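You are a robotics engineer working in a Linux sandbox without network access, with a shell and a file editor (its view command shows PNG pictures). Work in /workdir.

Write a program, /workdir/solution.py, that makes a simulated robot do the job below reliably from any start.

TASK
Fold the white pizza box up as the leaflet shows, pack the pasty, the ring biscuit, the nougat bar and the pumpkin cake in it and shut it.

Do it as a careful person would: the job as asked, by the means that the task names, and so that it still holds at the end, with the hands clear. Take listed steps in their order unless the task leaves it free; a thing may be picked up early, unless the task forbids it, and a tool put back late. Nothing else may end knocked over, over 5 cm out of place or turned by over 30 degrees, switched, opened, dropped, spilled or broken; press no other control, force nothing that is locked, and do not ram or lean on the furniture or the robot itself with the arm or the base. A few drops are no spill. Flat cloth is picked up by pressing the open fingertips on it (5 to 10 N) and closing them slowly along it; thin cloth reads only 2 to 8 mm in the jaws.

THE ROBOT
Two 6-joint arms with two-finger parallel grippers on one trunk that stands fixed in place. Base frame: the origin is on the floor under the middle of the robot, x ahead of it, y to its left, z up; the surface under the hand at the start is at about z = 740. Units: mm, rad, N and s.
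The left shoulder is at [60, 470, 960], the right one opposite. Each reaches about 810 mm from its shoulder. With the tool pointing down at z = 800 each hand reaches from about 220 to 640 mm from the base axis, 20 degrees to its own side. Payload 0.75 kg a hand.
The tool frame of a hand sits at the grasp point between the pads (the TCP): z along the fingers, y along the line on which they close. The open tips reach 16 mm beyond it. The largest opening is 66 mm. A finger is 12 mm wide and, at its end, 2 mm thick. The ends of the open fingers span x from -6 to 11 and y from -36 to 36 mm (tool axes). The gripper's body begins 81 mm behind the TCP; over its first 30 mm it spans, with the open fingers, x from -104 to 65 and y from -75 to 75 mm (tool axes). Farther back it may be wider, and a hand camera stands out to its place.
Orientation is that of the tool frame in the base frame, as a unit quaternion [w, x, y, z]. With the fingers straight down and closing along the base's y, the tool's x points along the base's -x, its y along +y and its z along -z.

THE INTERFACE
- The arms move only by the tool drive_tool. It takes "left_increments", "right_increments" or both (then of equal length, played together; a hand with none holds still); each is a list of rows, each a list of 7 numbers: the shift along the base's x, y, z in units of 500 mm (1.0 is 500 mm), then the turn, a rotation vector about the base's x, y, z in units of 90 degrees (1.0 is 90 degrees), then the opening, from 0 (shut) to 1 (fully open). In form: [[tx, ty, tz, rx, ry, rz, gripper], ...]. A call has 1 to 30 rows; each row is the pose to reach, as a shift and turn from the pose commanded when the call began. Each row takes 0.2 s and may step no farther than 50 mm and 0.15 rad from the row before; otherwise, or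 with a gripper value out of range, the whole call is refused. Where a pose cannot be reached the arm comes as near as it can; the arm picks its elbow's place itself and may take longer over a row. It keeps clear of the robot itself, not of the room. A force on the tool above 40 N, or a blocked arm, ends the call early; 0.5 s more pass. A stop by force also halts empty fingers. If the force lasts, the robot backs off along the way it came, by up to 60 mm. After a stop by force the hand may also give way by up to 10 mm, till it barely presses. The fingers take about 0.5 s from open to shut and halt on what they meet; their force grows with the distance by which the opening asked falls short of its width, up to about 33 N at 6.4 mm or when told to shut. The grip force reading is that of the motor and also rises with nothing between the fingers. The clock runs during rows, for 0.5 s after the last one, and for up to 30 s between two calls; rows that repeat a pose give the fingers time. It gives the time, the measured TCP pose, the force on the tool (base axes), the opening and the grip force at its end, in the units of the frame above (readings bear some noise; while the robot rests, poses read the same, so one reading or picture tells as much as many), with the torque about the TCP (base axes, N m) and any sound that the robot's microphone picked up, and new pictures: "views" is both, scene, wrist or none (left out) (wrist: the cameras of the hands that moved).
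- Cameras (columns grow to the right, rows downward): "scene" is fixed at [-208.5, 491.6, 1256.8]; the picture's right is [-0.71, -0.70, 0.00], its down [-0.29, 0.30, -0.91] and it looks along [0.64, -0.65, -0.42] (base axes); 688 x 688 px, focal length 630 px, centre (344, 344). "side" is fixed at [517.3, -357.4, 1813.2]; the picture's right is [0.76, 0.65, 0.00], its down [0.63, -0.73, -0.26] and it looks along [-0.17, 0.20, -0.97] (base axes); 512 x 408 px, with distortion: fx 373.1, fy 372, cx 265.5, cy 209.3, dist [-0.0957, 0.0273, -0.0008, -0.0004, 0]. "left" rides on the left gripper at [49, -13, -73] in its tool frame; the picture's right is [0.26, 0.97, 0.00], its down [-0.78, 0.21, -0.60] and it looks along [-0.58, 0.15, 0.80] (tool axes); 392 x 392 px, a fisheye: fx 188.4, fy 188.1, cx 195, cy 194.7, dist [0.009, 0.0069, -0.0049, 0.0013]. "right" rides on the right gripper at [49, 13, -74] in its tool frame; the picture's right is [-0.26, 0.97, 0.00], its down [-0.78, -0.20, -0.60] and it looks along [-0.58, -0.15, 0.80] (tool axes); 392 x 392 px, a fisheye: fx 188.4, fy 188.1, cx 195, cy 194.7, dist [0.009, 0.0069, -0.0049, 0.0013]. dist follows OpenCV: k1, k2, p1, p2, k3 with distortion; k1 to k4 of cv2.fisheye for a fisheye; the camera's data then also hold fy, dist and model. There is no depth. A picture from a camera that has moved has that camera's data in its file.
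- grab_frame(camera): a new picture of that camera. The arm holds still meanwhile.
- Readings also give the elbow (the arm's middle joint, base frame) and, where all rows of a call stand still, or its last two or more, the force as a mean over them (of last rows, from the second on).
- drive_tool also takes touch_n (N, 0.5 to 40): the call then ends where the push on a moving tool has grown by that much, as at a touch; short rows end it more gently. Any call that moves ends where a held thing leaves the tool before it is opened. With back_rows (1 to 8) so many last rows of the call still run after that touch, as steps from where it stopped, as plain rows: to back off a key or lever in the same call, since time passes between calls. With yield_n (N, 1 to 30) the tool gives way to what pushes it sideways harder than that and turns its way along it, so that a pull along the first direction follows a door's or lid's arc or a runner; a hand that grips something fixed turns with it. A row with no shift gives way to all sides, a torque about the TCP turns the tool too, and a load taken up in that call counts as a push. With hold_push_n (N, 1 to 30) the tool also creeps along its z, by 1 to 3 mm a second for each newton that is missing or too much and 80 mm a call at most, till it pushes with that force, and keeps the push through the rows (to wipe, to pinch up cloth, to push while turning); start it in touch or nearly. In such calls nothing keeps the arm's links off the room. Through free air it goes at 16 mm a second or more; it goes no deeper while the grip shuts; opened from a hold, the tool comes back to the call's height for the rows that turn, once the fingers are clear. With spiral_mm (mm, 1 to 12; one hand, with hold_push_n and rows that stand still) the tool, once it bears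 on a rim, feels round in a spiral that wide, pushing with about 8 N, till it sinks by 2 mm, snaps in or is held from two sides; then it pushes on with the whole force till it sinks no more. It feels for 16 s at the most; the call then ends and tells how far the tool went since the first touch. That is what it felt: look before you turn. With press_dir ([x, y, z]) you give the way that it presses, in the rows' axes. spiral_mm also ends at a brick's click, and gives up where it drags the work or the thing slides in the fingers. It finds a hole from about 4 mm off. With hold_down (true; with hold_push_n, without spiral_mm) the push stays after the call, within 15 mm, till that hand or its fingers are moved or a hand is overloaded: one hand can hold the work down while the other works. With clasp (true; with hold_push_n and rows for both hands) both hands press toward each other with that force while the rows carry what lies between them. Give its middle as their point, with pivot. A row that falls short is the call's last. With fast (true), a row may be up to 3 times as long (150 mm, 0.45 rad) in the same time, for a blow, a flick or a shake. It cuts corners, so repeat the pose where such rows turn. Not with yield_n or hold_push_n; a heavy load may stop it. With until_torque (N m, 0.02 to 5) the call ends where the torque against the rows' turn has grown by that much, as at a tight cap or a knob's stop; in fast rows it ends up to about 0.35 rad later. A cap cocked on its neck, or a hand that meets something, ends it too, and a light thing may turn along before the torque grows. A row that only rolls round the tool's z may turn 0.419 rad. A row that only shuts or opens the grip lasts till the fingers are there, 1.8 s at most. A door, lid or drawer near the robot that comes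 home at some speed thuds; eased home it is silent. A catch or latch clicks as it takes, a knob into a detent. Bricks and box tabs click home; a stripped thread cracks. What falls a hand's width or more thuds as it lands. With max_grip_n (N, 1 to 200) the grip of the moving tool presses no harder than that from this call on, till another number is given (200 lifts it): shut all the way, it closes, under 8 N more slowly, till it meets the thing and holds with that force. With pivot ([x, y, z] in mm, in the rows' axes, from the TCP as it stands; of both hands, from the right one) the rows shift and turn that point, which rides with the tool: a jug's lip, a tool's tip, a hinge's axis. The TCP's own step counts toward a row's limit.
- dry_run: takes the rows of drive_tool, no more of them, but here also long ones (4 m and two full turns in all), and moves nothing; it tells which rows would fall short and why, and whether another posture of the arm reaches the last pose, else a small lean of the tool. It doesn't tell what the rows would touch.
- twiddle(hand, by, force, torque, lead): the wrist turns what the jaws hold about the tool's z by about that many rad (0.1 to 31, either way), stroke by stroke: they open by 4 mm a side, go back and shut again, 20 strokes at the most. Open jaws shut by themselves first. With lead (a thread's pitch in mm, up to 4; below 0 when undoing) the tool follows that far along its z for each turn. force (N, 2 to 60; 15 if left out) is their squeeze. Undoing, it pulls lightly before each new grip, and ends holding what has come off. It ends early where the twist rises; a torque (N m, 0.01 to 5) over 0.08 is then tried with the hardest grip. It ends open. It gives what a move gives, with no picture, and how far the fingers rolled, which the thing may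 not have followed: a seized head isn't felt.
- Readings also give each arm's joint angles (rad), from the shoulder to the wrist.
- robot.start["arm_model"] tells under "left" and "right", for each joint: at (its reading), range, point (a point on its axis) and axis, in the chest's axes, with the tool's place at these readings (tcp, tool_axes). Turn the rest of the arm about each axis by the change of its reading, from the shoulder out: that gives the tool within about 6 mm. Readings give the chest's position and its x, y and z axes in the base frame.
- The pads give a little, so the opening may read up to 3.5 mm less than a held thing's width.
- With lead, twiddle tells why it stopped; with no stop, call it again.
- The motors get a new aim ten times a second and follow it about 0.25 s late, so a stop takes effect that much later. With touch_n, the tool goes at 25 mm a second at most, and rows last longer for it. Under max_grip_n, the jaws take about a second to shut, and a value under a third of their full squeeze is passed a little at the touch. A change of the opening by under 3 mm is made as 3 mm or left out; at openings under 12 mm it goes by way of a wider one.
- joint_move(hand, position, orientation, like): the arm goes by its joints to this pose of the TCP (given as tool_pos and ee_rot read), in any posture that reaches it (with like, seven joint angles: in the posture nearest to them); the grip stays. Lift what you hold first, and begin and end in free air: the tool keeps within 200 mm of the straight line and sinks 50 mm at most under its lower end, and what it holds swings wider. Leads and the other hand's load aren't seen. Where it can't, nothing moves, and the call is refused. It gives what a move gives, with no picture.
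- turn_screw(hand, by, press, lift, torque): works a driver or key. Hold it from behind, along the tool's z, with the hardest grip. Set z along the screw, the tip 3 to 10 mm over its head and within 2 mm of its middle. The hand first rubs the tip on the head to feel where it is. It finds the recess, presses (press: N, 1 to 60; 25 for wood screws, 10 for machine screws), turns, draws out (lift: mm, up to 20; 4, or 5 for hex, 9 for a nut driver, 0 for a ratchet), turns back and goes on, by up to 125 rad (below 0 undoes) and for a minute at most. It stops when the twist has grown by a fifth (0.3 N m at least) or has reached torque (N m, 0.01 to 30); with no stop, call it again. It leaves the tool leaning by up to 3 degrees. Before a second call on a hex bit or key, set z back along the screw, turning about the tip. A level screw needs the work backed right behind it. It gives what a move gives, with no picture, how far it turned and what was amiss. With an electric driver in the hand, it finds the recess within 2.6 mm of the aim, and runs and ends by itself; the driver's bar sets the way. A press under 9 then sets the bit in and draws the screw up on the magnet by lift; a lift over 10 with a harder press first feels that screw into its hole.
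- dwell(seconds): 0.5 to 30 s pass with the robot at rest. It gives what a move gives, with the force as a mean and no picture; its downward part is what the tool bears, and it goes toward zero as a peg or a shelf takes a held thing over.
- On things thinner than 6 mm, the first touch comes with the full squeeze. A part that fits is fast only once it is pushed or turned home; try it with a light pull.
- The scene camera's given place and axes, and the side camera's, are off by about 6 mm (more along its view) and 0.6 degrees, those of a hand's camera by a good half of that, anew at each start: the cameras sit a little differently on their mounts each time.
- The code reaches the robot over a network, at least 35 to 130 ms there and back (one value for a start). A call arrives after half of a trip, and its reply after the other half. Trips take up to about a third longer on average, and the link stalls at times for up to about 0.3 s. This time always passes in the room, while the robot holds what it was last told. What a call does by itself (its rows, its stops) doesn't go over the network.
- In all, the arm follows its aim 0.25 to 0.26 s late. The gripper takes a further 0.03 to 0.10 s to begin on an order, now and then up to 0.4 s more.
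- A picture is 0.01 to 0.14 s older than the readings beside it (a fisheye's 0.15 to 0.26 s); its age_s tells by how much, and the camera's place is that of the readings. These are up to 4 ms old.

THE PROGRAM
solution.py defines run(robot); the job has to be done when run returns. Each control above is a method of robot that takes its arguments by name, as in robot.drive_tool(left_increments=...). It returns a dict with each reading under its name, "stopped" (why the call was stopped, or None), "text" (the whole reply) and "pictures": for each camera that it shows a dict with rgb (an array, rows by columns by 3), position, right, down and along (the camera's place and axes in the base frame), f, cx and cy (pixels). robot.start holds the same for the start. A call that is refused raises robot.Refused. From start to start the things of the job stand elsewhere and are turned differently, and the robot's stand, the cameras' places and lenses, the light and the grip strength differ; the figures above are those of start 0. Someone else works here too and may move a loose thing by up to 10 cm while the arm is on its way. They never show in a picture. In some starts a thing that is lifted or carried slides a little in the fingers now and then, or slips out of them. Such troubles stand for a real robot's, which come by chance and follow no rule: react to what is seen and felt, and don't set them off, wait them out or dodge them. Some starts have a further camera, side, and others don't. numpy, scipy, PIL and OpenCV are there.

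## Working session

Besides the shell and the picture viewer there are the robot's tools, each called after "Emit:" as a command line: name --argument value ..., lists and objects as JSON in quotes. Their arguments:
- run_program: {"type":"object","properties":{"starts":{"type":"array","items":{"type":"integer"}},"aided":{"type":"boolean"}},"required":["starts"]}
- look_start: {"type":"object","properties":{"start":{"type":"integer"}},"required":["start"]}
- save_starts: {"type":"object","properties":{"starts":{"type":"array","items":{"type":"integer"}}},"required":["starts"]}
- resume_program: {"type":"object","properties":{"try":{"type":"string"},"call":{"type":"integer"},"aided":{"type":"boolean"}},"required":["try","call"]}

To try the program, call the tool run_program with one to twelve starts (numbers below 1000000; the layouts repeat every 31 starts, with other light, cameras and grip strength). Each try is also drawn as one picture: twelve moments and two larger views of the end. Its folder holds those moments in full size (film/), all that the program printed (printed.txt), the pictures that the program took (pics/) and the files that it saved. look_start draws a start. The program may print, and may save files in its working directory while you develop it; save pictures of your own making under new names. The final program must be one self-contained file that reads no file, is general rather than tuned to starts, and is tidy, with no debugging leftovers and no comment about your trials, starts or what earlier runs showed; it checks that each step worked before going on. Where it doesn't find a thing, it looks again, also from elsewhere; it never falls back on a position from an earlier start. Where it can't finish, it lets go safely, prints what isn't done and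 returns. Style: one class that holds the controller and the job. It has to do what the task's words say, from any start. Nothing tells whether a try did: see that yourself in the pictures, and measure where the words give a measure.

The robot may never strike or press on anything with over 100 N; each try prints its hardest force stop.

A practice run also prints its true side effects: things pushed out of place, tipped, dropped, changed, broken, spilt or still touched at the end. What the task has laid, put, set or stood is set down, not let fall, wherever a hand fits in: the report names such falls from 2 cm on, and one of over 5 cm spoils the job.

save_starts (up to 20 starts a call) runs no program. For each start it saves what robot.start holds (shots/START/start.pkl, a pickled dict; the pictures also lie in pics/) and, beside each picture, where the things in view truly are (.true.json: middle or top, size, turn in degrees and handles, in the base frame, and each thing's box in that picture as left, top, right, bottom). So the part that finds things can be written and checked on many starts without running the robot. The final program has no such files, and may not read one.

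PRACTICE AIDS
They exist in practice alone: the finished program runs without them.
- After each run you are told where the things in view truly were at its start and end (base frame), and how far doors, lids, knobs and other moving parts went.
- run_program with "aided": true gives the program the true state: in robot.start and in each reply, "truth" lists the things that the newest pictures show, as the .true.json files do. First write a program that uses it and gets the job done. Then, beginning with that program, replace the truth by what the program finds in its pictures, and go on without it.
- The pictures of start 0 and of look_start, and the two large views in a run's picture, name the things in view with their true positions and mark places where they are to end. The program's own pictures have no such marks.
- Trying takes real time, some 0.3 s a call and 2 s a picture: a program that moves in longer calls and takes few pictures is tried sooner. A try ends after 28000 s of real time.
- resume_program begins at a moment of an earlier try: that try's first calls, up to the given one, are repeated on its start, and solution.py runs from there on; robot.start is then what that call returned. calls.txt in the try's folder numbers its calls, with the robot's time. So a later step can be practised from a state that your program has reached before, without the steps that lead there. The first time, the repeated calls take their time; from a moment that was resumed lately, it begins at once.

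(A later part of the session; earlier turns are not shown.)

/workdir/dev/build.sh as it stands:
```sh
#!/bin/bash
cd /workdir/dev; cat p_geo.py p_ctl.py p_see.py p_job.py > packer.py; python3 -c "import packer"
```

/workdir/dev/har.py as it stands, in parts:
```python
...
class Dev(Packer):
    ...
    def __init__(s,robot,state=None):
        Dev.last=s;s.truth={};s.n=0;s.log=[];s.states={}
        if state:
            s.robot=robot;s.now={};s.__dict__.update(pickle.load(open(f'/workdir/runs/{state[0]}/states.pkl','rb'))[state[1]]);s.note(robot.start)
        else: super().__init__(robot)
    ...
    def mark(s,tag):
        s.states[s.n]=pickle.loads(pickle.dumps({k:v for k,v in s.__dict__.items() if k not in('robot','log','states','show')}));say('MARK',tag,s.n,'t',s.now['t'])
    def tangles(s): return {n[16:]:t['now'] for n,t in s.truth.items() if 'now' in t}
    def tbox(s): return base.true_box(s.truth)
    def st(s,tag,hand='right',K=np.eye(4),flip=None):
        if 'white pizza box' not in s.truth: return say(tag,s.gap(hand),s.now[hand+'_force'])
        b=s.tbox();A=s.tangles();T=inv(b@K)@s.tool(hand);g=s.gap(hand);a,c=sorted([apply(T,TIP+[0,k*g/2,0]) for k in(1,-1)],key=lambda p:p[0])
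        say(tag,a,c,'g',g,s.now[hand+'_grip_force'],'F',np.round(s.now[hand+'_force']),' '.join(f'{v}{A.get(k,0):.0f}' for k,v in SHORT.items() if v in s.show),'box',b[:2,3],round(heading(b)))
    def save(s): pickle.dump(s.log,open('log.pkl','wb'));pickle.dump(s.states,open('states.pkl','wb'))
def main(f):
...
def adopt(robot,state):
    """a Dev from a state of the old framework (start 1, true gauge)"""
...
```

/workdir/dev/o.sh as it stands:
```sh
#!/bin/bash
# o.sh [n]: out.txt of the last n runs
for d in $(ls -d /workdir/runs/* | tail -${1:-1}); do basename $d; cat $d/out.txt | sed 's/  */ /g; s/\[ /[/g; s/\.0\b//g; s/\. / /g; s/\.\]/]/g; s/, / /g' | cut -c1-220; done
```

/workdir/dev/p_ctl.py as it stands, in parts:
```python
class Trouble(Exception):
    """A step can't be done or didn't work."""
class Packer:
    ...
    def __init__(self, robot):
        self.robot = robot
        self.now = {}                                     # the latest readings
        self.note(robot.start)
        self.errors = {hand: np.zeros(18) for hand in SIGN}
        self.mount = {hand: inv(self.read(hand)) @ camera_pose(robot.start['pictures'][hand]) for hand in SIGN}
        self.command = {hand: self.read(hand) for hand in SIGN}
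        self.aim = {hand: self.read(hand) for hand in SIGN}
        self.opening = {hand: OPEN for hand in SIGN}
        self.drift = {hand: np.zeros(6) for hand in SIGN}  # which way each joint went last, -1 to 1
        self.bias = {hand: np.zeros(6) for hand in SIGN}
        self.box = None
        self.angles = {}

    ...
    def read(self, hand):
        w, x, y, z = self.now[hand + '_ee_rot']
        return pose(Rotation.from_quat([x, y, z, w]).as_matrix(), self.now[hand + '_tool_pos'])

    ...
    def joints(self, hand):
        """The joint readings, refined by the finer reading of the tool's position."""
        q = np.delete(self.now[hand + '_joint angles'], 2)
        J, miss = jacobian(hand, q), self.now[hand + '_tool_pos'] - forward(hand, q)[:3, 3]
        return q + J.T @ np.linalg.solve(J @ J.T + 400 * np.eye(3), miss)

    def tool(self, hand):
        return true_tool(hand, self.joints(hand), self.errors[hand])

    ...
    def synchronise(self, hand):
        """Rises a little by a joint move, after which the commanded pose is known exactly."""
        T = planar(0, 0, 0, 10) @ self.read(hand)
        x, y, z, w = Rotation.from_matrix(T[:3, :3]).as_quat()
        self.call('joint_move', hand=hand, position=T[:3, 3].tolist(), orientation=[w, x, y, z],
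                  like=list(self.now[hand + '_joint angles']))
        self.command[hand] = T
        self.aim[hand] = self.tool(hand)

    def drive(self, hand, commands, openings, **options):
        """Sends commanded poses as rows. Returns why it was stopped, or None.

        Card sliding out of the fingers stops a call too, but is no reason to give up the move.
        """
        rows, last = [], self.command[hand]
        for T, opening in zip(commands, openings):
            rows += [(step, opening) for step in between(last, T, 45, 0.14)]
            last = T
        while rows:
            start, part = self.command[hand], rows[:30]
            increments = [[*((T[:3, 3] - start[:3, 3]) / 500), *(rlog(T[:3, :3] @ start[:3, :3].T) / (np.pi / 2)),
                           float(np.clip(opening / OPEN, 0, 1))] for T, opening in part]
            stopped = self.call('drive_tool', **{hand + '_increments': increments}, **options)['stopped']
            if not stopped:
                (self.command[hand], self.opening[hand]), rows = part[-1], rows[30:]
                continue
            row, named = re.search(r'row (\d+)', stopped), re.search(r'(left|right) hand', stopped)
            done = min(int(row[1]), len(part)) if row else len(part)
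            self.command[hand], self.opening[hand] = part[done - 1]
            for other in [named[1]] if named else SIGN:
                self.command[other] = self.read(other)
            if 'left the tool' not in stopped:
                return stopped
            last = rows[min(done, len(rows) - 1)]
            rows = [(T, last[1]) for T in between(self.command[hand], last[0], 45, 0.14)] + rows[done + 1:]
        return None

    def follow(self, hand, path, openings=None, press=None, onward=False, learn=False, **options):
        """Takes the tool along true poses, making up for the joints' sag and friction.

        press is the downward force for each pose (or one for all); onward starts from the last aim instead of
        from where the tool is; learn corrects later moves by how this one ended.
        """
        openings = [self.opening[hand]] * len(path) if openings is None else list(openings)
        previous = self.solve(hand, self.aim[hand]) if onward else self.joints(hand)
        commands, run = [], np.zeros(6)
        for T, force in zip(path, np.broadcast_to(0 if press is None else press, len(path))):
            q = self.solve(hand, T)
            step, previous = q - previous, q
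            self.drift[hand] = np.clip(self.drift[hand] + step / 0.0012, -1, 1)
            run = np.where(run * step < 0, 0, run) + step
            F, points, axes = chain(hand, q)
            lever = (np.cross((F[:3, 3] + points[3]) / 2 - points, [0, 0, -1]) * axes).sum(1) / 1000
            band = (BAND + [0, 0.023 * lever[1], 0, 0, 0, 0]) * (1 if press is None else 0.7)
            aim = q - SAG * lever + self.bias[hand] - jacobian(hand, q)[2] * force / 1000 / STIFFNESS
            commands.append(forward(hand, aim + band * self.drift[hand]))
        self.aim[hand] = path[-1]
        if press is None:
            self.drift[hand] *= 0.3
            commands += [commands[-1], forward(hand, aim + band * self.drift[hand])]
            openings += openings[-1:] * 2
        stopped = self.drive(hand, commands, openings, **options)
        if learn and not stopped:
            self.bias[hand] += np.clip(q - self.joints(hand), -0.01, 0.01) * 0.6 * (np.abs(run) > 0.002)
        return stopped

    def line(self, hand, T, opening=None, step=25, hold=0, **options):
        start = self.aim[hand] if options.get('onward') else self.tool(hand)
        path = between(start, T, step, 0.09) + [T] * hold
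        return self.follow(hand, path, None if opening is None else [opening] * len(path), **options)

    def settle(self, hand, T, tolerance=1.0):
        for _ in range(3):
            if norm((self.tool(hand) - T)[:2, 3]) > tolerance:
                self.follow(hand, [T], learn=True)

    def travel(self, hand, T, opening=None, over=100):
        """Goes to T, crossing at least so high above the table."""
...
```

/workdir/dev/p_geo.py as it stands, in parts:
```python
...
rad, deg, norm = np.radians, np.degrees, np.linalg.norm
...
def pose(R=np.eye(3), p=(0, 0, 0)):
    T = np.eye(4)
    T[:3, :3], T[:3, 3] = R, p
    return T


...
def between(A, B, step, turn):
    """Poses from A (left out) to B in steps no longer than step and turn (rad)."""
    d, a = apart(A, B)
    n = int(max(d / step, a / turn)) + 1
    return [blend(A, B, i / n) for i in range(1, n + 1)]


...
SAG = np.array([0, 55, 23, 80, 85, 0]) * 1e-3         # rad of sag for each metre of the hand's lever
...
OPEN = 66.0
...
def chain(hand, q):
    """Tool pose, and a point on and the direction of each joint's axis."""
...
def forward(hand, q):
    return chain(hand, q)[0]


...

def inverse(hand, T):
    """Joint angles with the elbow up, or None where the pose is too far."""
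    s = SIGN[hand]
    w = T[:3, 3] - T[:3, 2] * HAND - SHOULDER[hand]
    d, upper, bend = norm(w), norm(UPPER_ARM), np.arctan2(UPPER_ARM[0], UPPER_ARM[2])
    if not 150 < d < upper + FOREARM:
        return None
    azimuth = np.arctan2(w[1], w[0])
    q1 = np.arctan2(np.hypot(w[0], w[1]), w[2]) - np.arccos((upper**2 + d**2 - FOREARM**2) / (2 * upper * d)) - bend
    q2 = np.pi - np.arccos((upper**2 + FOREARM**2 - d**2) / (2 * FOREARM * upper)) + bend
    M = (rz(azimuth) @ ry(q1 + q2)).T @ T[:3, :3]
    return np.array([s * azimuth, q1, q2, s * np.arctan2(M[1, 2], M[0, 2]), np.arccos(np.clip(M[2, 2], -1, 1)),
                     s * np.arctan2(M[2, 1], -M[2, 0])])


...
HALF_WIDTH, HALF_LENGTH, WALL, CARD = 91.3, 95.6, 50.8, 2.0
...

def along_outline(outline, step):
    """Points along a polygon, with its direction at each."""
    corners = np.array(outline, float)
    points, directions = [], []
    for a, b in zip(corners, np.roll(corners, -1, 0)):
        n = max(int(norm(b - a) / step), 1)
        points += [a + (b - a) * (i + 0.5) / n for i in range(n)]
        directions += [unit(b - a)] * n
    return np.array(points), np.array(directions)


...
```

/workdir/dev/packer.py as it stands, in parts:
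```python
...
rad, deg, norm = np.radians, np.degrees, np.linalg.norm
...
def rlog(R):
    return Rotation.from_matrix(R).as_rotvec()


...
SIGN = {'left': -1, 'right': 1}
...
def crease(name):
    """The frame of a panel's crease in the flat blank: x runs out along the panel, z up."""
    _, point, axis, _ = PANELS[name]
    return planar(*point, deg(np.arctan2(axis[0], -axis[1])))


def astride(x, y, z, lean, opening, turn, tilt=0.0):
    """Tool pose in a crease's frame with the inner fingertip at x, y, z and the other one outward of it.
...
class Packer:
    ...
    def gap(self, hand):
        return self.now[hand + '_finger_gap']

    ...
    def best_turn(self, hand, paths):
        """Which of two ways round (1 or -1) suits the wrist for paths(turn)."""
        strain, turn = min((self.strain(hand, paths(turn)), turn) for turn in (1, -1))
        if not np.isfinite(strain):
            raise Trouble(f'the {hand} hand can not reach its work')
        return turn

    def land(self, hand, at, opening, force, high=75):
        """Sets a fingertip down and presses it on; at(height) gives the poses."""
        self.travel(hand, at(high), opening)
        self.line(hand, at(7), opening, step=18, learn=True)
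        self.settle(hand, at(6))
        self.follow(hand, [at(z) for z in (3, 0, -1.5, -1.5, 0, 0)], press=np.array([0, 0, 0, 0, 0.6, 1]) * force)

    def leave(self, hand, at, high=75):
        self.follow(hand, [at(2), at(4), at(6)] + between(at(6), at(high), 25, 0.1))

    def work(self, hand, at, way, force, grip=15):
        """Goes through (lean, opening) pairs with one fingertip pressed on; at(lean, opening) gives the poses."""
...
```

```bash
cd /workdir; cat > solution.py <<'E'
import sys; sys.path.insert(0,'/workdir/dev')
from har import *
@main
def run(robot):
    c=adopt(robot,('027_start1',134));h='right';c.show=('F','A','B');KA=crease('wall top');L=55.1
    c.mark('adopted')
    K=c.tbox()@KA
    turn=c.best_turn(h,lambda t:[K@astride(-10,0,2,r,40,t) for r in(-2,25,52)])
    a=65.3-L-3.;r0=-1.9;N=16
    at=lambda r,g,z=0:K@astride(-a,0,2+z,r,g,turn)
    c.land(h,lambda z:at(r0,66,z),66,N);c.st('down',h,KA);c.mark('down')
    ge=a+L
    c.follow(h,[at(r0,ge)]*6,[ge-7]*6,press=N,onward=True,max_grip_n=10);c.st('close',h,KA)
    g0=c.gap(h);a1=g0+.7-L
    D=lambda r:a1*np.cos(rad(r))+np.sqrt(L**2-(a1*np.sin(rad(r)))**2)
    G=lambda r:g0+D(r)-D(r0)
    for rs,sq,n in((list(r0+np.cumsum([.4,.4,.5,.5,.7,.9,1.1,1.3]))+[5.5,7,8.5],10,N),([10,12,14,16],4,13),([18,20,22,24],3,11),([26,28,30,32],3,10),([34,36,38,40],3,10)):
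        c.follow(h,[at(r,G(r)) for r in rs],[G(rs[-1])-6]*len(rs),press=n,onward=True,max_grip_n=sq);c.st(f'roll{rs[-1]}',h,KA)
    c.work(h,at,[(40,c.gap(h)),(28,66),(-1,66)],N);c.st('rel',h,KA)
E
```

```text
(no output)
```

Emit:
resume_program --try "027_start1" --call 134 --aided true

```text
start 1: the program ran to its end; ended at 311 s after 11 calls; force stops 0; side effects: bake box front is still touched; picture: runs/056_start1/film.png
truly, at the start (base frame, mm): white pizza box middle [369.0, -197.0, 741.0], turned 172.0 degrees; pasty middle [497.0, 80.0, 754.0], turned -160.0 degrees; white pizza box inside top [369.0, -199.0, 742.0], turned 172.0 degrees; ring biscuit middle [487.0, 157.0, 753.0], turned -164.0 degrees; nougat bar middle [452.0, 218.0, 753.0], turned -167.0 degrees; pumpkin cake middle [446.0, 276.0, 754.0], turned -162.0 degrees; white pizza box front wall middle [385.0, -77.0, 741.0], turned to -0.0 degrees (shut 90.0, open 0.0); white pizza box wall top middle [389.0, -49.0, 741.0], turned to -0.0 degrees (shut 90.0, open 0.0); white pizza box right front ear middle [270.0, -61.0, 741.0], turned to -0.0 degrees (shut 90.0, open 0.0); white pizza box inner wall middle [393.0, -22.0, 741.0], turned to 0.0 degrees (shut 90.0, open 0.0); baking sheet middle [470.0, 175.0, 744.0], turned -164.0 degrees; white pizza box right side middle [253.0, -181.0, 741.0], turned to 0.0 degrees (shut 90.0, open 0.0); white pizza box left front ear middle [501.0, -92.0, 741.0], turned to -0.0 degrees (shut 90.0, open 0.0); white pizza box left side middle [484.0, -213.0, 741.0], turned to 0.0 degrees (shut 90.0, open 0.0); white pizza box back wall middle [352.0, -317.0, 741.0], turned to -0.0 degrees (shut 90.0, open 0.0); white pizza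 box right back ear middle [237.0, -301.0, 741.0], turned to 0.0 degrees (shut 90.0, open 0.0)
truly, at the end (base frame, mm): white pizza box middle [391.0, -227.0, 741.0], turned 176.0 degrees; pasty middle [497.0, 80.0, 754.0], turned -160.0 degrees; white pizza box inside top [391.0, -229.0, 743.0], turned 176.0 degrees; ring biscuit middle [487.0, 157.0, 753.0], turned -164.0 degrees; nougat bar middle [452.0, 218.0, 753.0], turned -167.0 degrees; pumpkin cake middle [446.0, 276.0, 754.0], turned -162.0 degrees; white pizza box inner wall middle [404.0, -51.0, 741.0], turned to -0.1 degrees (shut 90.0, open 0.0); white pizza box wall top middle [402.0, -78.0, 741.0], turned to 0.3 degrees (shut 90.0, open 0.0); white pizza box front wall middle [400.0, -106.0, 741.0], turned to -0.0 degrees (shut 90.0, open 0.0); white pizza box left front ear middle [471.0, -138.0, 775.0], turned to 86.7 degrees (shut 90.0, open 0.0); white pizza box right front ear middle [327.0, -128.0, 774.0], turned to 86.6 degrees (shut 90.0, open 0.0); white pizza box left side middle [491.0, -234.0, 765.0], turned to 69.0 degrees (shut 90.0, open 0.0); white pizza box right side middle [292.0, -220.0, 765.0], turned to 71.8 degrees (shut 90.0, open 0.0); baking sheet middle [470.0, 175.0, 744.0], turned -164.0 degrees; white pizza box left back ear middle [459.0, -330.0, 774.0], turned to 79.6 degrees (shut 90.0, open 0.0); white pizza box right back ear middle [311.0, -322.0, 773.0], turned to 74.8 degrees (shut 90.0, open 0.0)
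truly, parts that move: white pizza box front wall turns from 90 (shut) to 0 (open) degrees: -0 at the start, -0 to 0.2 on the way, -0 at the end; white pizza box wall top turns from 90 (shut) to 0 (open) degrees: -0 at the start, -0 to 10.6 on the way, 0.3 at the end; white pizza box right front ear turns from 90 (shut) to 0 (open) degrees: -0 at the start, -3.7 to 150.1 on the way, 86.6 at the end; white pizza box inner wall turns from 90 (shut) to 0 (open) degrees: 0 at the start, -0.1 to 10.2 on the way, -0.1 at the end; white pizza box right side turns from 90 (shut) to 0 (open) degrees: 0 at the start, 0 to 137.6 on the way, 71.8 at the end; white pizza box left front ear turns from 90 (shut) to 0 (open) degrees: -0 at the start, -14.3 to 148.8 on the way, 86.7 at the end; white pizza box left side turns from 90 (shut) to 0 (open) degrees: 0 at the start, 0 to 142 on the way, 69 at the end; white pizza box back wall turns from 90 (shut) to 0 (open) degrees: -0 at the start, -0.4 to 0.1 on the way, 0 at the end
```

```bash
cd /workdir; bash dev/o.sh
```

```text
056_start1
MARK adopted 135 t 289.9
down [-7.7 -2.6 2.7] [58.1 -4.3 0.3] g 65.9 0.1 F [2 3 7] F-0 A0 B-0 box [393 -222] -4
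MARK down 138 t 297.4
close [-7 -2.8 2.7] [54.7 -4.6 0.8] g 61.8 8 F [6 8 12] F-0 A0 B0 box [393 -222] -4
roll8.5 [-6.3 -2.3 2.7] [53.9 -4 11.3] g 60.8 8.2 F [3 6 13] F-0 A6 B6 box [393 -223] -4
roll16 [-3.2 -3.3 3 ] [51.9 -4.7 18.7] g 57.3 5.1 F [5 6 10] F-0 A11 B10 box [392 -224] -4
roll24 [-0.4 -2.9 3.2] [49.8 -4.1 25.5] g 55 0 F [4 3 8] F-0 A0 B-0 box [392 -226] -4
roll32 [-1.3 -2.8 3.4] [45.2 -4.2 32.2] g 54.7 0 F [4 4 6] F-0 A0 B-0 box [392 -226] -4
roll40 [-1.6 -2.7 4.1] [40.4 -3.6 39.1] g 54.7 0 F [4 4 4] F-0 A0 B-0 box [392 -226] -4
rel [-0.6 -3.8 2.5] [64.6 -5.9 1.3] g 65.3 0.1 F [-2 -1 18] F-0 A0 B-0 box [391 -227] -4
```

```bash
cd /workdir; cat > solution.py <<'E'
import sys; sys.path.insert(0,'/workdir/dev')
from har import *
@main
def run(robot):
    c=Dev(robot,('056_start1',138));h='right';c.show=('A','B');KA=crease('wall top');L=55.1
    K=c.tbox()@KA
    turn=c.best_turn(h,lambda t:[K@astride(-10,0,2,r,40,t) for r in(-2,25,52)])
    a=65.3-L-3.;r0=-1.9;N=18
    at=lambda r,g,z=0:K@astride(-a,0,2+z,r,g,turn)
    for sq in(4,5,6,7):
        ge=a+L
        c.follow(h,[at(r0,ge)]*6,[ge-7]*6,press=N,onward=True,max_grip_n=10);c.st('close',h,KA)
        g0=c.gap(h);a1=g0+.7-L
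        D=lambda r:a1*np.cos(rad(r))+np.sqrt(L**2-(a1*np.sin(rad(r)))**2)
        G=lambda r:g0+D(r)-D(r0)
        for rs,f in((list(r0+np.cumsum([.4,.4,.5,.5,.7,.9,1.1,1.3]))+[5.5,7,8.5,10,12],10),([14,16,18,20],sq),([22,24,26,28],sq),([30,32,34,36,38],sq)):
            c.follow(h,[at(r,G(r)) for r in rs],[G(rs[-1])-6]*len(rs),press=N,onward=True,max_grip_n=f);c.st(f'roll{rs[-1]} {f}',h,KA)
            ok=c.now['right_grip_force']>2
            if not ok: break
        c.work(h,at,[(rs[-1],c.gap(h)),(rs[-1]-12,66),(-1,66)],N);c.st('rel',h,KA)
        if ok: break
        c.leave(h,lambda z:at(-1,66,z),20);K=c.tbox()@KA;c.land(h,lambda z:at(r0,66,z),66,N,high=20)
    c.mark('stage1')
E
```

```text
(no output)
```

Emit:
resume_program --try "056_start1" --call 138 --aided true

```text
start 1: the program ran to its end; ended at 311 s after 6 calls; force stops 0; side effects: bake box front is still touched; picture: runs/057_start1/film.png
truly, at the start (base frame, mm): white pizza box middle [369.0, -197.0, 741.0], turned 172.0 degrees; pasty middle [497.0, 80.0, 754.0], turned -160.0 degrees; white pizza box inside top [369.0, -199.0, 742.0], turned 172.0 degrees; ring biscuit middle [487.0, 157.0, 753.0], turned -164.0 degrees; nougat bar middle [452.0, 218.0, 753.0], turned -167.0 degrees; pumpkin cake middle [446.0, 276.0, 754.0], turned -162.0 degrees; white pizza box front wall middle [385.0, -77.0, 741.0], turned to -0.0 degrees (shut 90.0, open 0.0); white pizza box wall top middle [389.0, -49.0, 741.0], turned to -0.0 degrees (shut 90.0, open 0.0); white pizza box right front ear middle [270.0, -61.0, 741.0], turned to -0.0 degrees (shut 90.0, open 0.0); white pizza box inner wall middle [393.0, -22.0, 741.0], turned to 0.0 degrees (shut 90.0, open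 0.0); baking sheet middle [470.0, 175.0, 744.0], turned -164.0 degrees; white pizza box right side middle [253.0, -181.0, 741.0], turned to 0.0 degrees (shut 90.0, open 0.0); white pizza box left front ear middle [501.0, -92.0, 741.0], turned to -0.0 degrees (shut 90.0, open 0.0); white pizza box left side middle [484.0, -213.0, 741.0], turned to 0.0 degrees (shut 90.0, open 0.0); white pizza box back wall middle [352.0, -317.0, 741.0], turned to -0.0 degrees (shut 90.0, open 0.0); white pizza box right back ear middle [237.0, -301.0, 741.0], turned to 0.0 degrees (shut 90.0, open 0.0)
truly, at the end (base frame, mm): white pizza box middle [392.0, -226.0, 741.0], turned 177.0 degrees; pasty middle [497.0, 80.0, 754.0], turned -160.0 degrees; white pizza box inside top [392.0, -227.0, 743.0], turned 177.0 degrees; ring biscuit middle [487.0, 157.0, 753.0], turned -164.0 degrees; nougat bar middle [452.0, 218.0, 753.0], turned -167.0 degrees; pumpkin cake middle [446.0, 276.0, 754.0], turned -162.0 degrees; white pizza box inner wall middle [402.0, -49.0, 746.0], turned to -1.2 degrees (shut 90.0, open 0.0); white pizza box wall top middle [401.0, -77.0, 742.0], turned to 9.9 degrees (shut 90.0, open 0.0); white pizza box front wall middle [399.0, -105.0, 741.0], turned to -0.1 degrees (shut 90.0, open 0.0); white pizza box left front ear middle [470.0, -136.0, 775.0], turned to 86.8 degrees (shut 90.0, open 0.0); white pizza box right front ear middle [326.0, -127.0, 774.0], turned to 86.7 degrees (shut 90.0, open 0.0); white pizza box left side middle [492.0, -231.0, 765.0], turned to 69.0 degrees (shut 90.0, open 0.0); white pizza box right side middle [293.0, -220.0, 765.0], turned to 71.8 degrees (shut 90.0, open 0.0); baking sheet middle [470.0, 175.0, 744.0], turned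 -164.0 degrees; white pizza box left back ear middle [462.0, -327.0, 774.0], turned to 79.8 degrees (shut 90.0, open 0.0); white pizza box right back ear middle [313.0, -321.0, 773.0], turned to 75.0 degrees (shut 90.0, open 0.0)
truly, parts that move: white pizza box front wall turns from 90 (shut) to 0 (open) degrees: -0 at the start, -0.1 to -0 on the way, -0.1 at the end; white pizza box wall top turns from 90 (shut) to 0 (open) degrees: -0 at the start, -0 to 32.6 on the way, 9.9 at the end; white pizza box right front ear turns from 90 (shut) to 0 (open) degrees: -0 at the start, -0 to 86.7 on the way, 86.7 at the end; white pizza box inner wall turns from 90 (shut) to 0 (open) degrees: 0 at the start, -1.2 to 14.3 on the way, -1.2 at the end; white pizza box right side turns from 90 (shut) to 0 (open) degrees: 0 at the start, 0 to 71.8 on the way, 71.8 at the end; white pizza box left front ear turns from 90 (shut) to 0 (open) degrees: -0 at the start, -0 to 86.8 on the way, 86.8 at the end; white pizza box left side turns from 90 (shut) to 0 (open) degrees: 0 at the start, 0 to 69 on the way, 69 at the end; white pizza box back wall turns from 90 (shut) to 0 (open) degrees: -0 at the start, -0 to -0 on the way, 0 at the end
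```

```bash
cd /workdir; bash dev/o.sh
```

```text
057_start1
close [-7.2 -1.5 2.6] [54.8 -2.4 0.3] g 62.1 8.5 F [8 8 12] A0 B0 box [393 -224] -4
roll12 10 [-7.5 -3.2 2.9] [52.6 -4.8 15.6] g 61.4 8.3 F [4 4 13] A9 B9 box [393 -224] -3
roll20 4 [-6.9 -3.3 3.1] [49.8 -4.8 23.5] g 60.2 2.6 F [8 6 13] A14 B13 box [393 -224] -3
roll28 4 [-6.8 -3.6 3.3] [45.4 -4.9 31.2] g 59.2 2.4 F [5 5 14] A22 B14 box [393 -224] -3
roll38 4 [-7.2 -3.8 3.5] [38.9 -4.8 39 ] g 58.2 2.1 F [5 4 11] A33 B14 box [393 -224] -3
rel [-6 -3.5 2.5] [59.9 -5.3 0.8] g 65.9 0.2 F [-2 -4 21] A10 B-1 box [392 -226] -3
MARK stage1 144 t 310.7
```

```bash
cd /workdir
cat > solution.py <<'E'
import sys; sys.path.insert(0,'/workdir/dev')
from har import *
@main
def run(robot):
    c=Dev(robot,('057_start1',144));h='right';c.show=('A','B');KA=crease('wall top');L=55.1
    K=c.tbox()@KA
    turn=c.best_turn(h,lambda t:[K@astride(-10,0,2,r,40,t) for r in(-2,25,52)])
    a=7;r0=-1;N=18
    at=lambda r,g,z=0:K@astride(-a,0,2+z,r,g,turn)
    th=10
    for k in range(4):
        ge=a+L*np.cos(rad(th))+L*np.sin(rad(th))*np.tan(rad(r0-6))
        c.follow(h,[at(r0,ge)]*6,[ge-8]*6,press=N,onward=True,max_grip_n=5);c.st(f'close {ge:.1f}',h,KA)
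        g0=c.gap(h);al=np.arctan2(L*np.sin(rad(th)),a+L*np.cos(rad(th)))-rad(r0)
        D=lambda r:a*np.cos(al+rad(r))+np.sqrt(L**2-(a*np.sin(al+rad(r)))**2)
        G=lambda r:g0+(D(r)-D(r0))*np.cos(al)
        for rs,f in((np.linspace(r0,24,9)[1:],4),(np.linspace(24,48,9)[1:],3)):
            c.follow(h,[at(r,G(r)) for r in rs],[G(rs[-1])-8]*len(rs),press=N,onward=True,max_grip_n=f);c.st(f'roll{rs[-1]} {G(rs[-1]):.1f}',h,KA)
        c.work(h,at,[(rs[-1],c.gap(h)),(rs[-1]-12,min(66,c.gap(h)+9)),(-1,66)],N);c.st('rel',h,KA)
        th=c.tangles()['wall top']
        if th>31: break
    c.mark('raised')
    way=[(-1,66),(-1,46),(-1,38),(5,26),(25,15),(48,9),(20,35),(0,62)]
    for p,q in zip(way,way[1:]): c.work(h,at,[p,q],N,grip=12);c.st(f'{q}',h,KA)
    c.leave(h,lambda z:at(0,62,z));c.mark('folded')
E
```

```text
(no output)
```

Emit:
resume_program --try "057_start1" --call 144 --aided true

```text
start 1: the program ran to its end; ended at 371 s after 25 calls; force stops 0; side effects: none; picture: runs/058_start1/film.png
truly, at the start (base frame, mm): white pizza box middle [369.0, -197.0, 741.0], turned 172.0 degrees; pasty middle [497.0, 80.0, 754.0], turned -160.0 degrees; white pizza box inside top [369.0, -199.0, 742.0], turned 172.0 degrees; ring biscuit middle [487.0, 157.0, 753.0], turned -164.0 degrees; nougat bar middle [452.0, 218.0, 753.0], turned -167.0 degrees; pumpkin cake middle [446.0, 276.0, 754.0], turned -162.0 degrees; white pizza box front wall middle [385.0, -77.0, 741.0], turned to -0.0 degrees (shut 90.0, open 0.0); white pizza box wall top middle [389.0, -49.0, 741.0], turned to -0.0 degrees (shut 90.0, open 0.0); white pizza box right front ear middle [270.0, -61.0, 741.0], turned to -0.0 degrees (shut 90.0, open 0.0);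 white pizza box inner wall middle [393.0, -22.0, 741.0], turned to 0.0 degrees (shut 90.0, open 0.0); baking sheet middle [470.0, 175.0, 744.0], turned -164.0 degrees; white pizza box right side middle [253.0, -181.0, 741.0], turned to 0.0 degrees (shut 90.0, open 0.0); white pizza box left front ear middle [501.0, -92.0, 741.0], turned to -0.0 degrees (shut 90.0, open 0.0); white pizza box left side middle [484.0, -213.0, 741.0], turned to 0.0 degrees (shut 90.0, open 0.0); white pizza box back wall middle [352.0, -317.0, 741.0], turned to -0.0 degrees (shut 90.0, open 0.0); white pizza box right back ear middle [237.0, -301.0, 741.0], turned to 0.0 degrees (shut 90.0, open 0.0)
truly, at the end (base frame, mm): white pizza box middle [388.0, -238.0, 741.0], turned 178.0 degrees; pasty middle [497.0, 80.0, 754.0], turned -160.0 degrees; white pizza box inside top [388.0, -239.0, 743.0], turned 178.0 degrees; ring biscuit middle [487.0, 157.0, 753.0], turned -164.0 degrees; nougat bar middle [452.0, 218.0, 753.0], turned -167.0 degrees; pumpkin cake middle [446.0, 276.0, 754.0], turned -162.0 degrees; white pizza box inner wall middle [395.0, -69.0, 760.0], turned to 27.9 degrees (shut 90.0, open 0.0); white pizza box wall top middle [395.0, -89.0, 742.0], turned to 17.4 degrees (shut 90.0, open 0.0); white pizza box front wall middle [393.0, -117.0, 741.0], turned to -0.6 degrees (shut 90.0, open 0.0); white pizza box left front ear middle [465.0, -147.0, 776.0], turned to 86.6 degrees (shut 90.0, open 0.0); white pizza box right front ear middle [321.0, -140.0, 775.0], turned to 86.5 degrees (shut 90.0, open 0.0); white pizza box left side middle [489.0, -242.0, 765.0], turned to 69.0 degrees (shut 90.0, open 0.0); white pizza box right side middle [289.0, -234.0, 766.0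], turned to 71.8 degrees (shut 90.0, open 0.0); baking sheet middle [470.0, 175.0, 744.0], turned -164.0 degrees; white pizza box left back ear middle [459.0, -339.0, 774.0], turned to 79.5 degrees (shut 90.0, open 0.0); box leaflet middle [626.0, -268.0, 873.0], turned -93.0 degrees
truly, parts that move: white pizza box front wall turns from 90 (shut) to 0 (open) degrees: -0 at the start, -3.9 to -0 on the way, -0.6 at the end; white pizza box wall top turns from 90 (shut) to 0 (open) degrees: -0 at the start, -0 to 68.8 on the way, 17.4 at the end; white pizza box right front ear turns from 90 (shut) to 0 (open) degrees: -0 at the start, -0 to 86.7 on the way, 86.5 at the end; white pizza box inner wall turns from 90 (shut) to 0 (open) degrees: 0 at the start, -1.2 to 49.2 on the way, 27.9 at the end; white pizza box right side turns from 90 (shut) to 0 (open) degrees: 0 at the start, 0 to 71.8 on the way, 71.8 at the end; white pizza box left front ear turns from 90 (shut) to 0 (open) degrees: -0 at the start, -0 to 86.8 on the way, 86.6 at the end; white pizza box left side turns from 90 (shut) to 0 (open) degrees: 0 at the start, 0 to 69 on the way, 69 at the end; white pizza box back wall turns from 90 (shut) to 0 (open) degrees: -0 at the start, -0 to -0 on the way, -0 at the end
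```

```bash
cd /workdir; bash dev/o.sh
```

```text
058_start1
close 60.1 [-6.6 -1.9 2.6] [53.6 -2 1.5] g 60.2 6.5 F [9 9 13] A10 B-0 box [392 -227] -3
roll24 59 [-4.5 -3 3.3] [47.3 -4.1 26.2] g 56.6 5.7 F [7 7 13] A28 B11 box [392 -229] -2
roll48 56.7 [1 -2.9 4.1] [34.5 -4 41.4] g 50.2 2.3 F [5 6 19] A46 B14 box [391 -232] -2
rel [1.6 -2.6 2.4] [65.9 -3.7 1 ] g 64.3 0 F [-2 -2 20] A19 B-1 box [390 -234] -2
close 56.8 [1.7 -1.8 2.7] [51.3 -2.6 1.5] g 49.6 5.6 F [2 5 17] A19 B-1 box [391 -234] -2
roll24 48 [1.1 -3.1 3.1] [45.6 -3.9 22.7] g 48.6 3.1 F [6 6 14] A37 B8 box [390 -234] -2
roll48 45.6 [0.9 -3 3.9] [32.4 -3.8 39.3] g 47.4 1.3 F [4 5 20] A58 B13 box [390 -234] -2
rel [0.8 -3.3 2.6] [65.1 -4.5 1.1] g 64.3 0.1 F [-4 -3 20] A26 B0 box [390 -234] -2
close 53.6 [0.7 -3.3 2.5] [47.4 -4 1.2] g 46.7 2.3 F [2 1 17] A26 B0 box [390 -234] -2
STOP 154 stopped in row 8 (right hand): the held thing left the tool; the commanded pose is now the measured one
roll24 44.9 [0.5 -3.4 3.4] [41.5 -3.9 21.5] g 44.8 1.6 F [1 5 8] A46 B8 box [390 -234] -2
roll48 42.5 [-0.5 -3.4 3.7] [29 -3.9 36.1] g 43.8 1 F [2 2 14] A67 B12 box [390 -234] -2
rel [1 -2.7 2.7] [66.9 -3.8 1.1] g 65.9 0.1 F [-4 -3 14] A28 B1 box [390 -236] -2
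close 52.5 [0.7 -3.5 2.6] [46.8 -4 1.1] g 46.1 0.2 F [-3 -2 6] A28 B1 box [390 -235] -2
roll24 44.3 [0.6 -3.6 3.4] [39.9 -4.1 20.6] g 42.9 2.2 F [6 6 7] A50 B7 box [390 -235] -2
roll48 41.8 [1.1 -3.8 5.8] [26.9 -4.4 34.6] g 38.7 8.5 F [-0 -4 18] A69 B16 box [390 -235] -2
rel [0.8 -3.5 2.5] [66.4 -4 0.4] g 65.6 0.1 F [-4 -4 14] A25 B-1 box [389 -236] -2
MARK raised 161 t 351.4
(-1 46) [0.5 -4 2.4] [47.9 -4.4 1.1] g 47.4 4 F [4 5 8] A26 B-1 box [389 -236] -2
(-1 38) [4.2 -4.1 4.2] [46.4 -4.4 3.5] g 42.2 8.6 F [2 6 7] A26 B3 box [388 -238] -2
(5 26) [6.6 -4.9 5.4] [45.8 -5.1 8.9] g 39.4 10.4 F [4 9 10] A29 B6 box [387 -243] -2
(25 15) [3.9 -4.9 6.7] [39.5 -5 23.6] g 39.4 10.2 F [4 7 12] A47 B10 box [387 -243] -2
(48 9) [4.3 -6.2 5.4] [29.4 -6.1 34.5] g 38.4 10.2 F [-5 -4 26] A33 B49 box [387 -243] -2
(20 35) [5.2 -7.3 4.3] [38.3 -8.1 16.2] g 35.2 0 F [-4 -7 17] A18 B44 box [386 -242] -2
(0 62) [6.3 -7.3 2.7] [68.4 -8.4 1.9] g 62.1 0.7 F [-4 -5 14] A4 B28 box [386 -243] -2
MARK folded 169 t 371.2
```

```bash
cd /workdir; python3 - <<'E'
import sys;sys.path.insert(0,'dev')
from har import *
class R: start={}
for run,n in(('058_start1',169),('055_start1',273),('055_start1',265),('036_start1',48),('056_start1',135)):
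    c=Dev(R,(run,n))
    for h in SIGN: print(run,h,(c.tool(h)-c.aim[h])[:3,3],rlog(c.tool(h)[:3,:3]@c.aim[h][:3,:3].T)*57.3,'cmd-read',(c.command[h]-c.read(h))[:3,3])
E
grep -n "15[2-6] " runs/058_start1/calls.txt
```

```text
058_start1 left [ 1.1 -2.  -0.4] [0.1 0.1 0. ] cmd-read [0.6 0.3 6.3]
058_start1 right [ 5.3  5.9 11.4] [ 0.9 -1.1  0.5] cmd-read [-0.5 -0.9 11. ]
055_start1 left [-0.1 -0.4  4.1] [-0.1  0.2  0.1] cmd-read [ 2.1 -5.3 27.9]
055_start1 right [ 0.2  0.7 -1.4] [-0.1  0.3  0.1] cmd-read [ 5.  3. 12.]
055_start1 left [-0.1 -0.  -1.7] [-0.1  0.2  0.1] cmd-read [ 1.9 -5.3 23.5]
055_start1 right [1.7 2.9 8.2] [ 0.4 -0.6 -0.1] cmd-read [ 0.8  0.6 -5.7]
036_start1 left [-0.4  1.1  1.7] [ 0.  -0.2  0.1] cmd-read [ 1.  -0.7  5.7]
036_start1 right [ 0.7 -1.2  4.6] [ 0.2 -0.6 -0. ] cmd-read [0.9 0.8 4.5]
056_start1 left [0. 0. 0.] [0. 0. 0.] cmd-read [ 1.7 -1.7  5.9]
056_start1 right [0.1 0.1 0.1] [ 0. -0.  0.] cmd-read [4.6 0.6 6.3]
152:152 331.1 s drive_tool
153:153 332.9 s drive_tool
154:154 335.8 s drive_tool
155:155 336.5 s drive_tool
156:156 338.8 s drive_tool
```

```bash
cd /workdir
python3 - <<'E'
s=open('dev/p_ctl.py').read()
s=s.replace("self.command[other] = self.read(other)","self.command[other] = forward(other, self.joints(other) - SAG * levers(other, self.joints(other)))\n                self.unsure.add(other)")
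s=s.replace("""            F, points, axes = chain(hand, q)
            lever = (np.cross((F[:3, 3] + points[3]) / 2 - points, [0, 0, -1]) * axes).sum(1) / 1000
""","""            lever = levers(hand, q)
""")
s=s.replace("""        self.command[hand] = T
        self.aim[hand] = self.tool(hand)
""","""        self.command[hand] = T
        self.aim[hand] = self.tool(hand)
        self.unsure.discard(hand)
""")
s=s.replace("""        self.box = None
""","""        self.unsure = set(SIGN)                           # hands whose commanded pose is known only roughly
        self.box = None
""")
open('dev/p_ctl.py','w').write(s)
s=open('dev/p_geo.py').read()
s=s.replace('''def inverse(hand, T):''','''def levers(hand, q):
    """The lever (m) of the hand's weight about each joint."""
    T, points, axes = chain(hand, q)
    return (np.cross((T[:3, 3] + points[3]) / 2 - points, [0, 0, -1]) * axes).sum(1) / 1000


def inverse(hand, T):''')
s=s.replace('''def along_outline(''','''def springback(peak):
    """The angle at which a crease rests after it was bent so far."""
    return max(0.595 * (peak - 14.5), 0.0)


def along_outline(''')
open('dev/p_geo.py','w').write(s)
s=open('dev/har.py').read()
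s=s.replace("s.robot=robot;s.now={};","s.robot=robot;s.now={};s.unsure=set();")
s=s.replace("    def save(s):","""    def locate(s,*a,**k): s.box=s.tbox()
    def tell(s,tag,hand,name): s.st(tag,hand,crease(name))
    def save(s):""")
open('dev/har.py','w').write(s)
E
cat > dev/p_job.py <<'E'

    # ------------------------------------------------------------ working at a crease

    def best_turn(self, hand, paths):
        """Which of two ways round (1 or -1) suits the wrist for paths(turn)."""
        strain, turn = min((self.strain(hand, paths(turn)), turn) for turn in (1, -1))
        if not np.isfinite(strain):
            raise Trouble(f'the {hand} hand can not reach its work')
        return turn

    def land(self, hand, at, opening, force, high=75):
        """Sets a fingertip down and presses it on; at(height) gives the poses."""
        self.travel(hand, at(high), opening)
        self.line(hand, at(7), opening, step=18, learn=True)
        self.settle(hand, at(6))
        self.follow(hand, [at(z) for z in (3, 0, -1.5, -1.5, 0, 0)], press=np.array([0, 0, 0, 0, 0.6, 1]) * force)

    def leave(self, hand, at, high=75):
        self.follow(hand, [at(2), at(4), at(6)] + between(at(6), at(high), 25, 0.1))
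        if hand in self.unsure:
            self.synchronise(hand)

    def work(self, hand, at, way, force, grip=15):
        """Goes through (lean, opening) pairs with one fingertip pressed on; at(lean, opening) gives the poses."""
        steps = [way[0]]
        for a, b in zip(way, way[1:]):
            n = int(max(abs(a[0] - b[0]) / 5, abs(a[1] - b[1]) / 4 - 0.3)) + 1
            steps += list(np.linspace(a, b, n + 1)[1:])
        path = [at(*step) for step in steps[1:] + steps[-1:]]
        self.follow(hand, path, [step[1] for step in steps], press=force, max_grip_n=grip)

    def insist(self, hand, path, openings, force):
        """Follows a path against a resistance, aiming beyond it by what the soft joints give."""
        beyond = np.zeros(3)
        for T, opening in zip(path, openings):
            self.line(hand, pose(p=beyond) @ T, opening, step=5, hold=1, press=force, onward=True)
            beyond = np.clip(beyond + 0.8 * (T - self.tool(hand))[:3, 3], -22, 22)

    def straddle(self, name, inside, y, turn):
        """Poses with one fingertip on the card so far inside a crease, by lean, opening and height."""
        frame = self.box @ crease(name)
        return lambda lean, opening, z=0: frame @ astride(-inside, y, CARD + z, lean, opening, turn)

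    def stroke(self, name, at, length, inside, rest, squeeze, top=48, force=20):
        """Pinches a panel's edge against the pressed fingertip and rolls the hand, which bends the crease.

        Returns the angle that the edge got to, or None where it slipped.
        """
        hand, first = 'right', -1.9
        height = length * np.sin(rad(rest))
        width = inside + length * np.cos(rad(rest)) + height * np.tan(rad(first - 6))
        self.follow(hand, [at(first, width)] * 6, [width - 7] * 6, press=force, onward=True,
                    max_grip_n=squeeze if rest else 10)
        self.tell(f'close {width:.1f}', hand, name)
        gap = self.gap(hand)
        true_inside = np.clip(inside + gap + 0.7 - width, 2, inside + 4)
        ahead = np.arctan2(height, true_inside + length * np.cos(rad(rest))) - (rad(first) if rest else 0)

        def span(lean):
            a = ahead + rad(lean)
            return (true_inside * np.cos(a) + np.sqrt(length**2 - (true_inside * np.sin(a)) ** 2)) * np.cos(ahead)

        parts = [(np.arange(first + 3, top + 1, 3.0), squeeze)]
        if not rest:
            parts = [(first + np.cumsum([0.4, 0.4, 0.5, 0.5, 0.7, 0.9, 1.1, 1.3, 1.5, 1.5, 1.5, 1.7, 2]), 10),
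                     (np.arange(14, top + 1, 2.0), squeeze)]
        for leans, grip in parts:
            widths = gap + span(leans) - span(first)
            self.follow(hand, [at(*step) for step in zip(leans, widths)], [widths[-1] - 6] * len(leans), press=force,
                        onward=True, max_grip_n=grip)
            self.tell(f'roll {leans[-1]:.0f} {widths[-1]:.1f}', hand, name)
            held = self.gap(hand) > widths[-1] - 4.5 and hand not in self.unsure
            if not held:
                break
        self.work(hand, at, [(leans[-1], self.gap(hand)), (max(leans[-1] - 14, 0), min(self.gap(hand) + 9, OPEN)),
                             (-1, OPEN)], force)
        angle = ahead + rad(leans[-1])
        return deg(angle + np.arcsin(true_inside / length * np.sin(angle))) if held else None

    def pry(self, name, length, y=0, give=0, goal=33):
        """Raises a flat panel by strokes until a fingertip can slide under it. Returns its poses, pressed on.

        give is the angle by which a second crease in the panel yields without staying bent.
        """
        hand, rest, squeeze = 'right', 0.0, 4
        turn = self.best_turn(hand, lambda turn: [self.straddle(name, 12, y, turn)(lean, 50) for lean in (-2, 25, 52)])
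        for count in range(12):
            self.locate(hand)
            inside = 62 - length * np.cos(rad(rest))
            at = self.straddle(name, inside, y, turn)
            self.land(hand, lambda z: at(-1.9, OPEN, z), OPEN, 20, 45 if count else 75)
            self.tell(f'down {inside:.1f} rest {rest:.0f}', hand, name)
            if rest >= goal:
                return at, inside
            peak = self.stroke(name, at, length, inside, rest, squeeze)
            if peak is None:
                squeeze += 1
            else:
                rest = max(rest, springback(peak - give))
            self.leave(hand, lambda z: at(-1, OPEN, z), 45)
        raise Trouble(f'the {name} does not come up')
E
bash dev/build.sh; cat > solution.py <<'E'
import sys; sys.path.insert(0,'/workdir/dev')
from har import *
@main
def run(robot):
    c=Dev(robot,('056_start1',135));h='right';c.show=('A','B');name='wall top';N=20
    c.locate();at,a=c.pry(name,55.1,give=12);c.mark('raised')
    way=[(-1,66),(-1,a+38),(-1,a+30),(5,a+18),(25,a+7),(48,a+1),(20,a+27),(0,62)]
    for p,q in zip(way,way[1:]): c.work(h,at,[p,q],N,grip=8);c.tell(f'{q[0]} {q[1]:.0f}',h,name)
    c.leave(h,lambda z:at(0,62,z));c.mark('folded')
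E
```

```text
(no output)
```

Emit:
resume_program --try "056_start1" --call 135 --aided true

```text
start 1: the program ran to its end; ended at 491 s after 97 calls; force stops 0; side effects: none; picture: runs/059_start1/film.png
truly, at the start (base frame, mm): white pizza box middle [369.0, -197.0, 741.0], turned 172.0 degrees; pasty middle [497.0, 80.0, 754.0], turned -160.0 degrees; white pizza box inside top [369.0, -199.0, 742.0], turned 172.0 degrees; ring biscuit middle [487.0, 157.0, 753.0], turned -164.0 degrees; nougat bar middle [452.0, 218.0, 753.0], turned -167.0 degrees; pumpkin cake middle [446.0, 276.0, 754.0], turned -162.0 degrees; white pizza box front wall middle [385.0, -77.0, 741.0], turned to -0.0 degrees (shut 90.0, open 0.0); white pizza box wall top middle [389.0, -49.0, 741.0], turned to -0.0 degrees (shut 90.0, open 0.0); white pizza box right front ear middle [270.0, -61.0, 741.0], turned to -0.0 degrees (shut 90.0, open 0.0); white pizza box inner wall middle [393.0, -22.0, 741.0], turned to 0.0 degrees (shut 90.0, open 0.0); baking sheet middle [470.0, 175.0, 744.0], turned -164.0 degrees; white pizza box right side middle [253.0, -181.0, 741.0], turned to 0.0 degrees (shut 90.0, open 0.0); white pizza box left front ear middle [501.0, -92.0, 741.0], turned to -0.0 degrees (shut 90.0, open 0.0); white pizza box left side middle [484.0, -213.0, 741.0], turned to 0.0 degrees (shut 90.0, open 0.0); white pizza box back wall middle [352.0, -317.0, 741.0], turned to -0.0 degrees (shut 90.0, open 0.0); white pizza box right back ear middle [237.0, -301.0, 741.0], turned to 0.0 degrees (shut 90.0, open 0.0)
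truly, at the end (base frame, mm): white pizza box middle [378.0, -242.0, 741.0], turned 176.0 degrees; pasty middle [497.0, 80.0, 754.0], turned -160.0 degrees; white pizza box inside top [378.0, -243.0, 743.0], turned 176.0 degrees; ring biscuit middle [487.0, 157.0, 753.0], turned -164.0 degrees; nougat bar middle [452.0, 218.0, 753.0], turned -167.0 degrees; pumpkin cake middle [446.0, 276.0, 754.0], turned -162.0 degrees; white pizza box inner wall middle [390.0, -77.0, 766.0], turned to 1.4 degrees (shut 90.0, open 0.0); white pizza box wall top middle [389.0, -94.0, 744.0], turned to 51.9 degrees (shut 90.0, open 0.0); white pizza box front wall middle [387.0, -121.0, 741.0], turned to -0.0 degrees (shut 90.0, open 0.0); white pizza box left front ear middle [458.0, -152.0, 775.0], turned to 86.4 degrees (shut 90.0, open 0.0); white pizza box right front ear middle [314.0, -142.0, 774.0], turned to 86.3 degrees (shut 90.0, open 0.0); white pizza box left side middle [479.0, -249.0, 765.0], turned to 69.0 degrees (shut 90.0, open 0.0); white pizza box right side middle [280.0, -235.0, 765.0], turned to 71.8 degrees (shut 90.0, open 0.0); baking sheet middle [470.0, 175.0, 744.0], turned -164.0 degrees; white pizza box left back ear middle [446.0, -344.0, 774.0], turned to 79.3 degrees (shut 90.0, open 0.0); white pizza box right back ear middle [298.0, -336.0, 773.0], turned to 74.5 degrees (shut 90.0, open 0.0)
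truly, parts that move: white pizza box front wall turns from 90 (shut) to 0 (open) degrees: -0 at the start, -0.1 to -0 on the way, -0 at the end; white pizza box wall top turns from 90 (shut) to 0 (open) degrees: -0 at the start, -0 to 92.7 on the way, 51.9 at the end; white pizza box right front ear turns from 90 (shut) to 0 (open) degrees: -0 at the start, -0 to 86.7 on the way, 86.3 at the end; white pizza box inner wall turns from 90 (shut) to 0 (open) degrees: 0 at the start, -1.1 to 14.1 on the way, 1.4 at the end; white pizza box right side turns from 90 (shut) to 0 (open) degrees: 0 at the start, 0 to 71.8 on the way, 71.8 at the end; white pizza box left front ear turns from 90 (shut) to 0 (open) degrees: -0 at the start, -0 to 86.8 on the way, 86.4 at the end; white pizza box left side turns from 90 (shut) to 0 (open) degrees: 0 at the start, 0 to 69 on the way, 69 at the end; white pizza box back wall turns from 90 (shut) to 0 (open) degrees: -0 at the start, -0 to -0 on the way, -0 at the end
```

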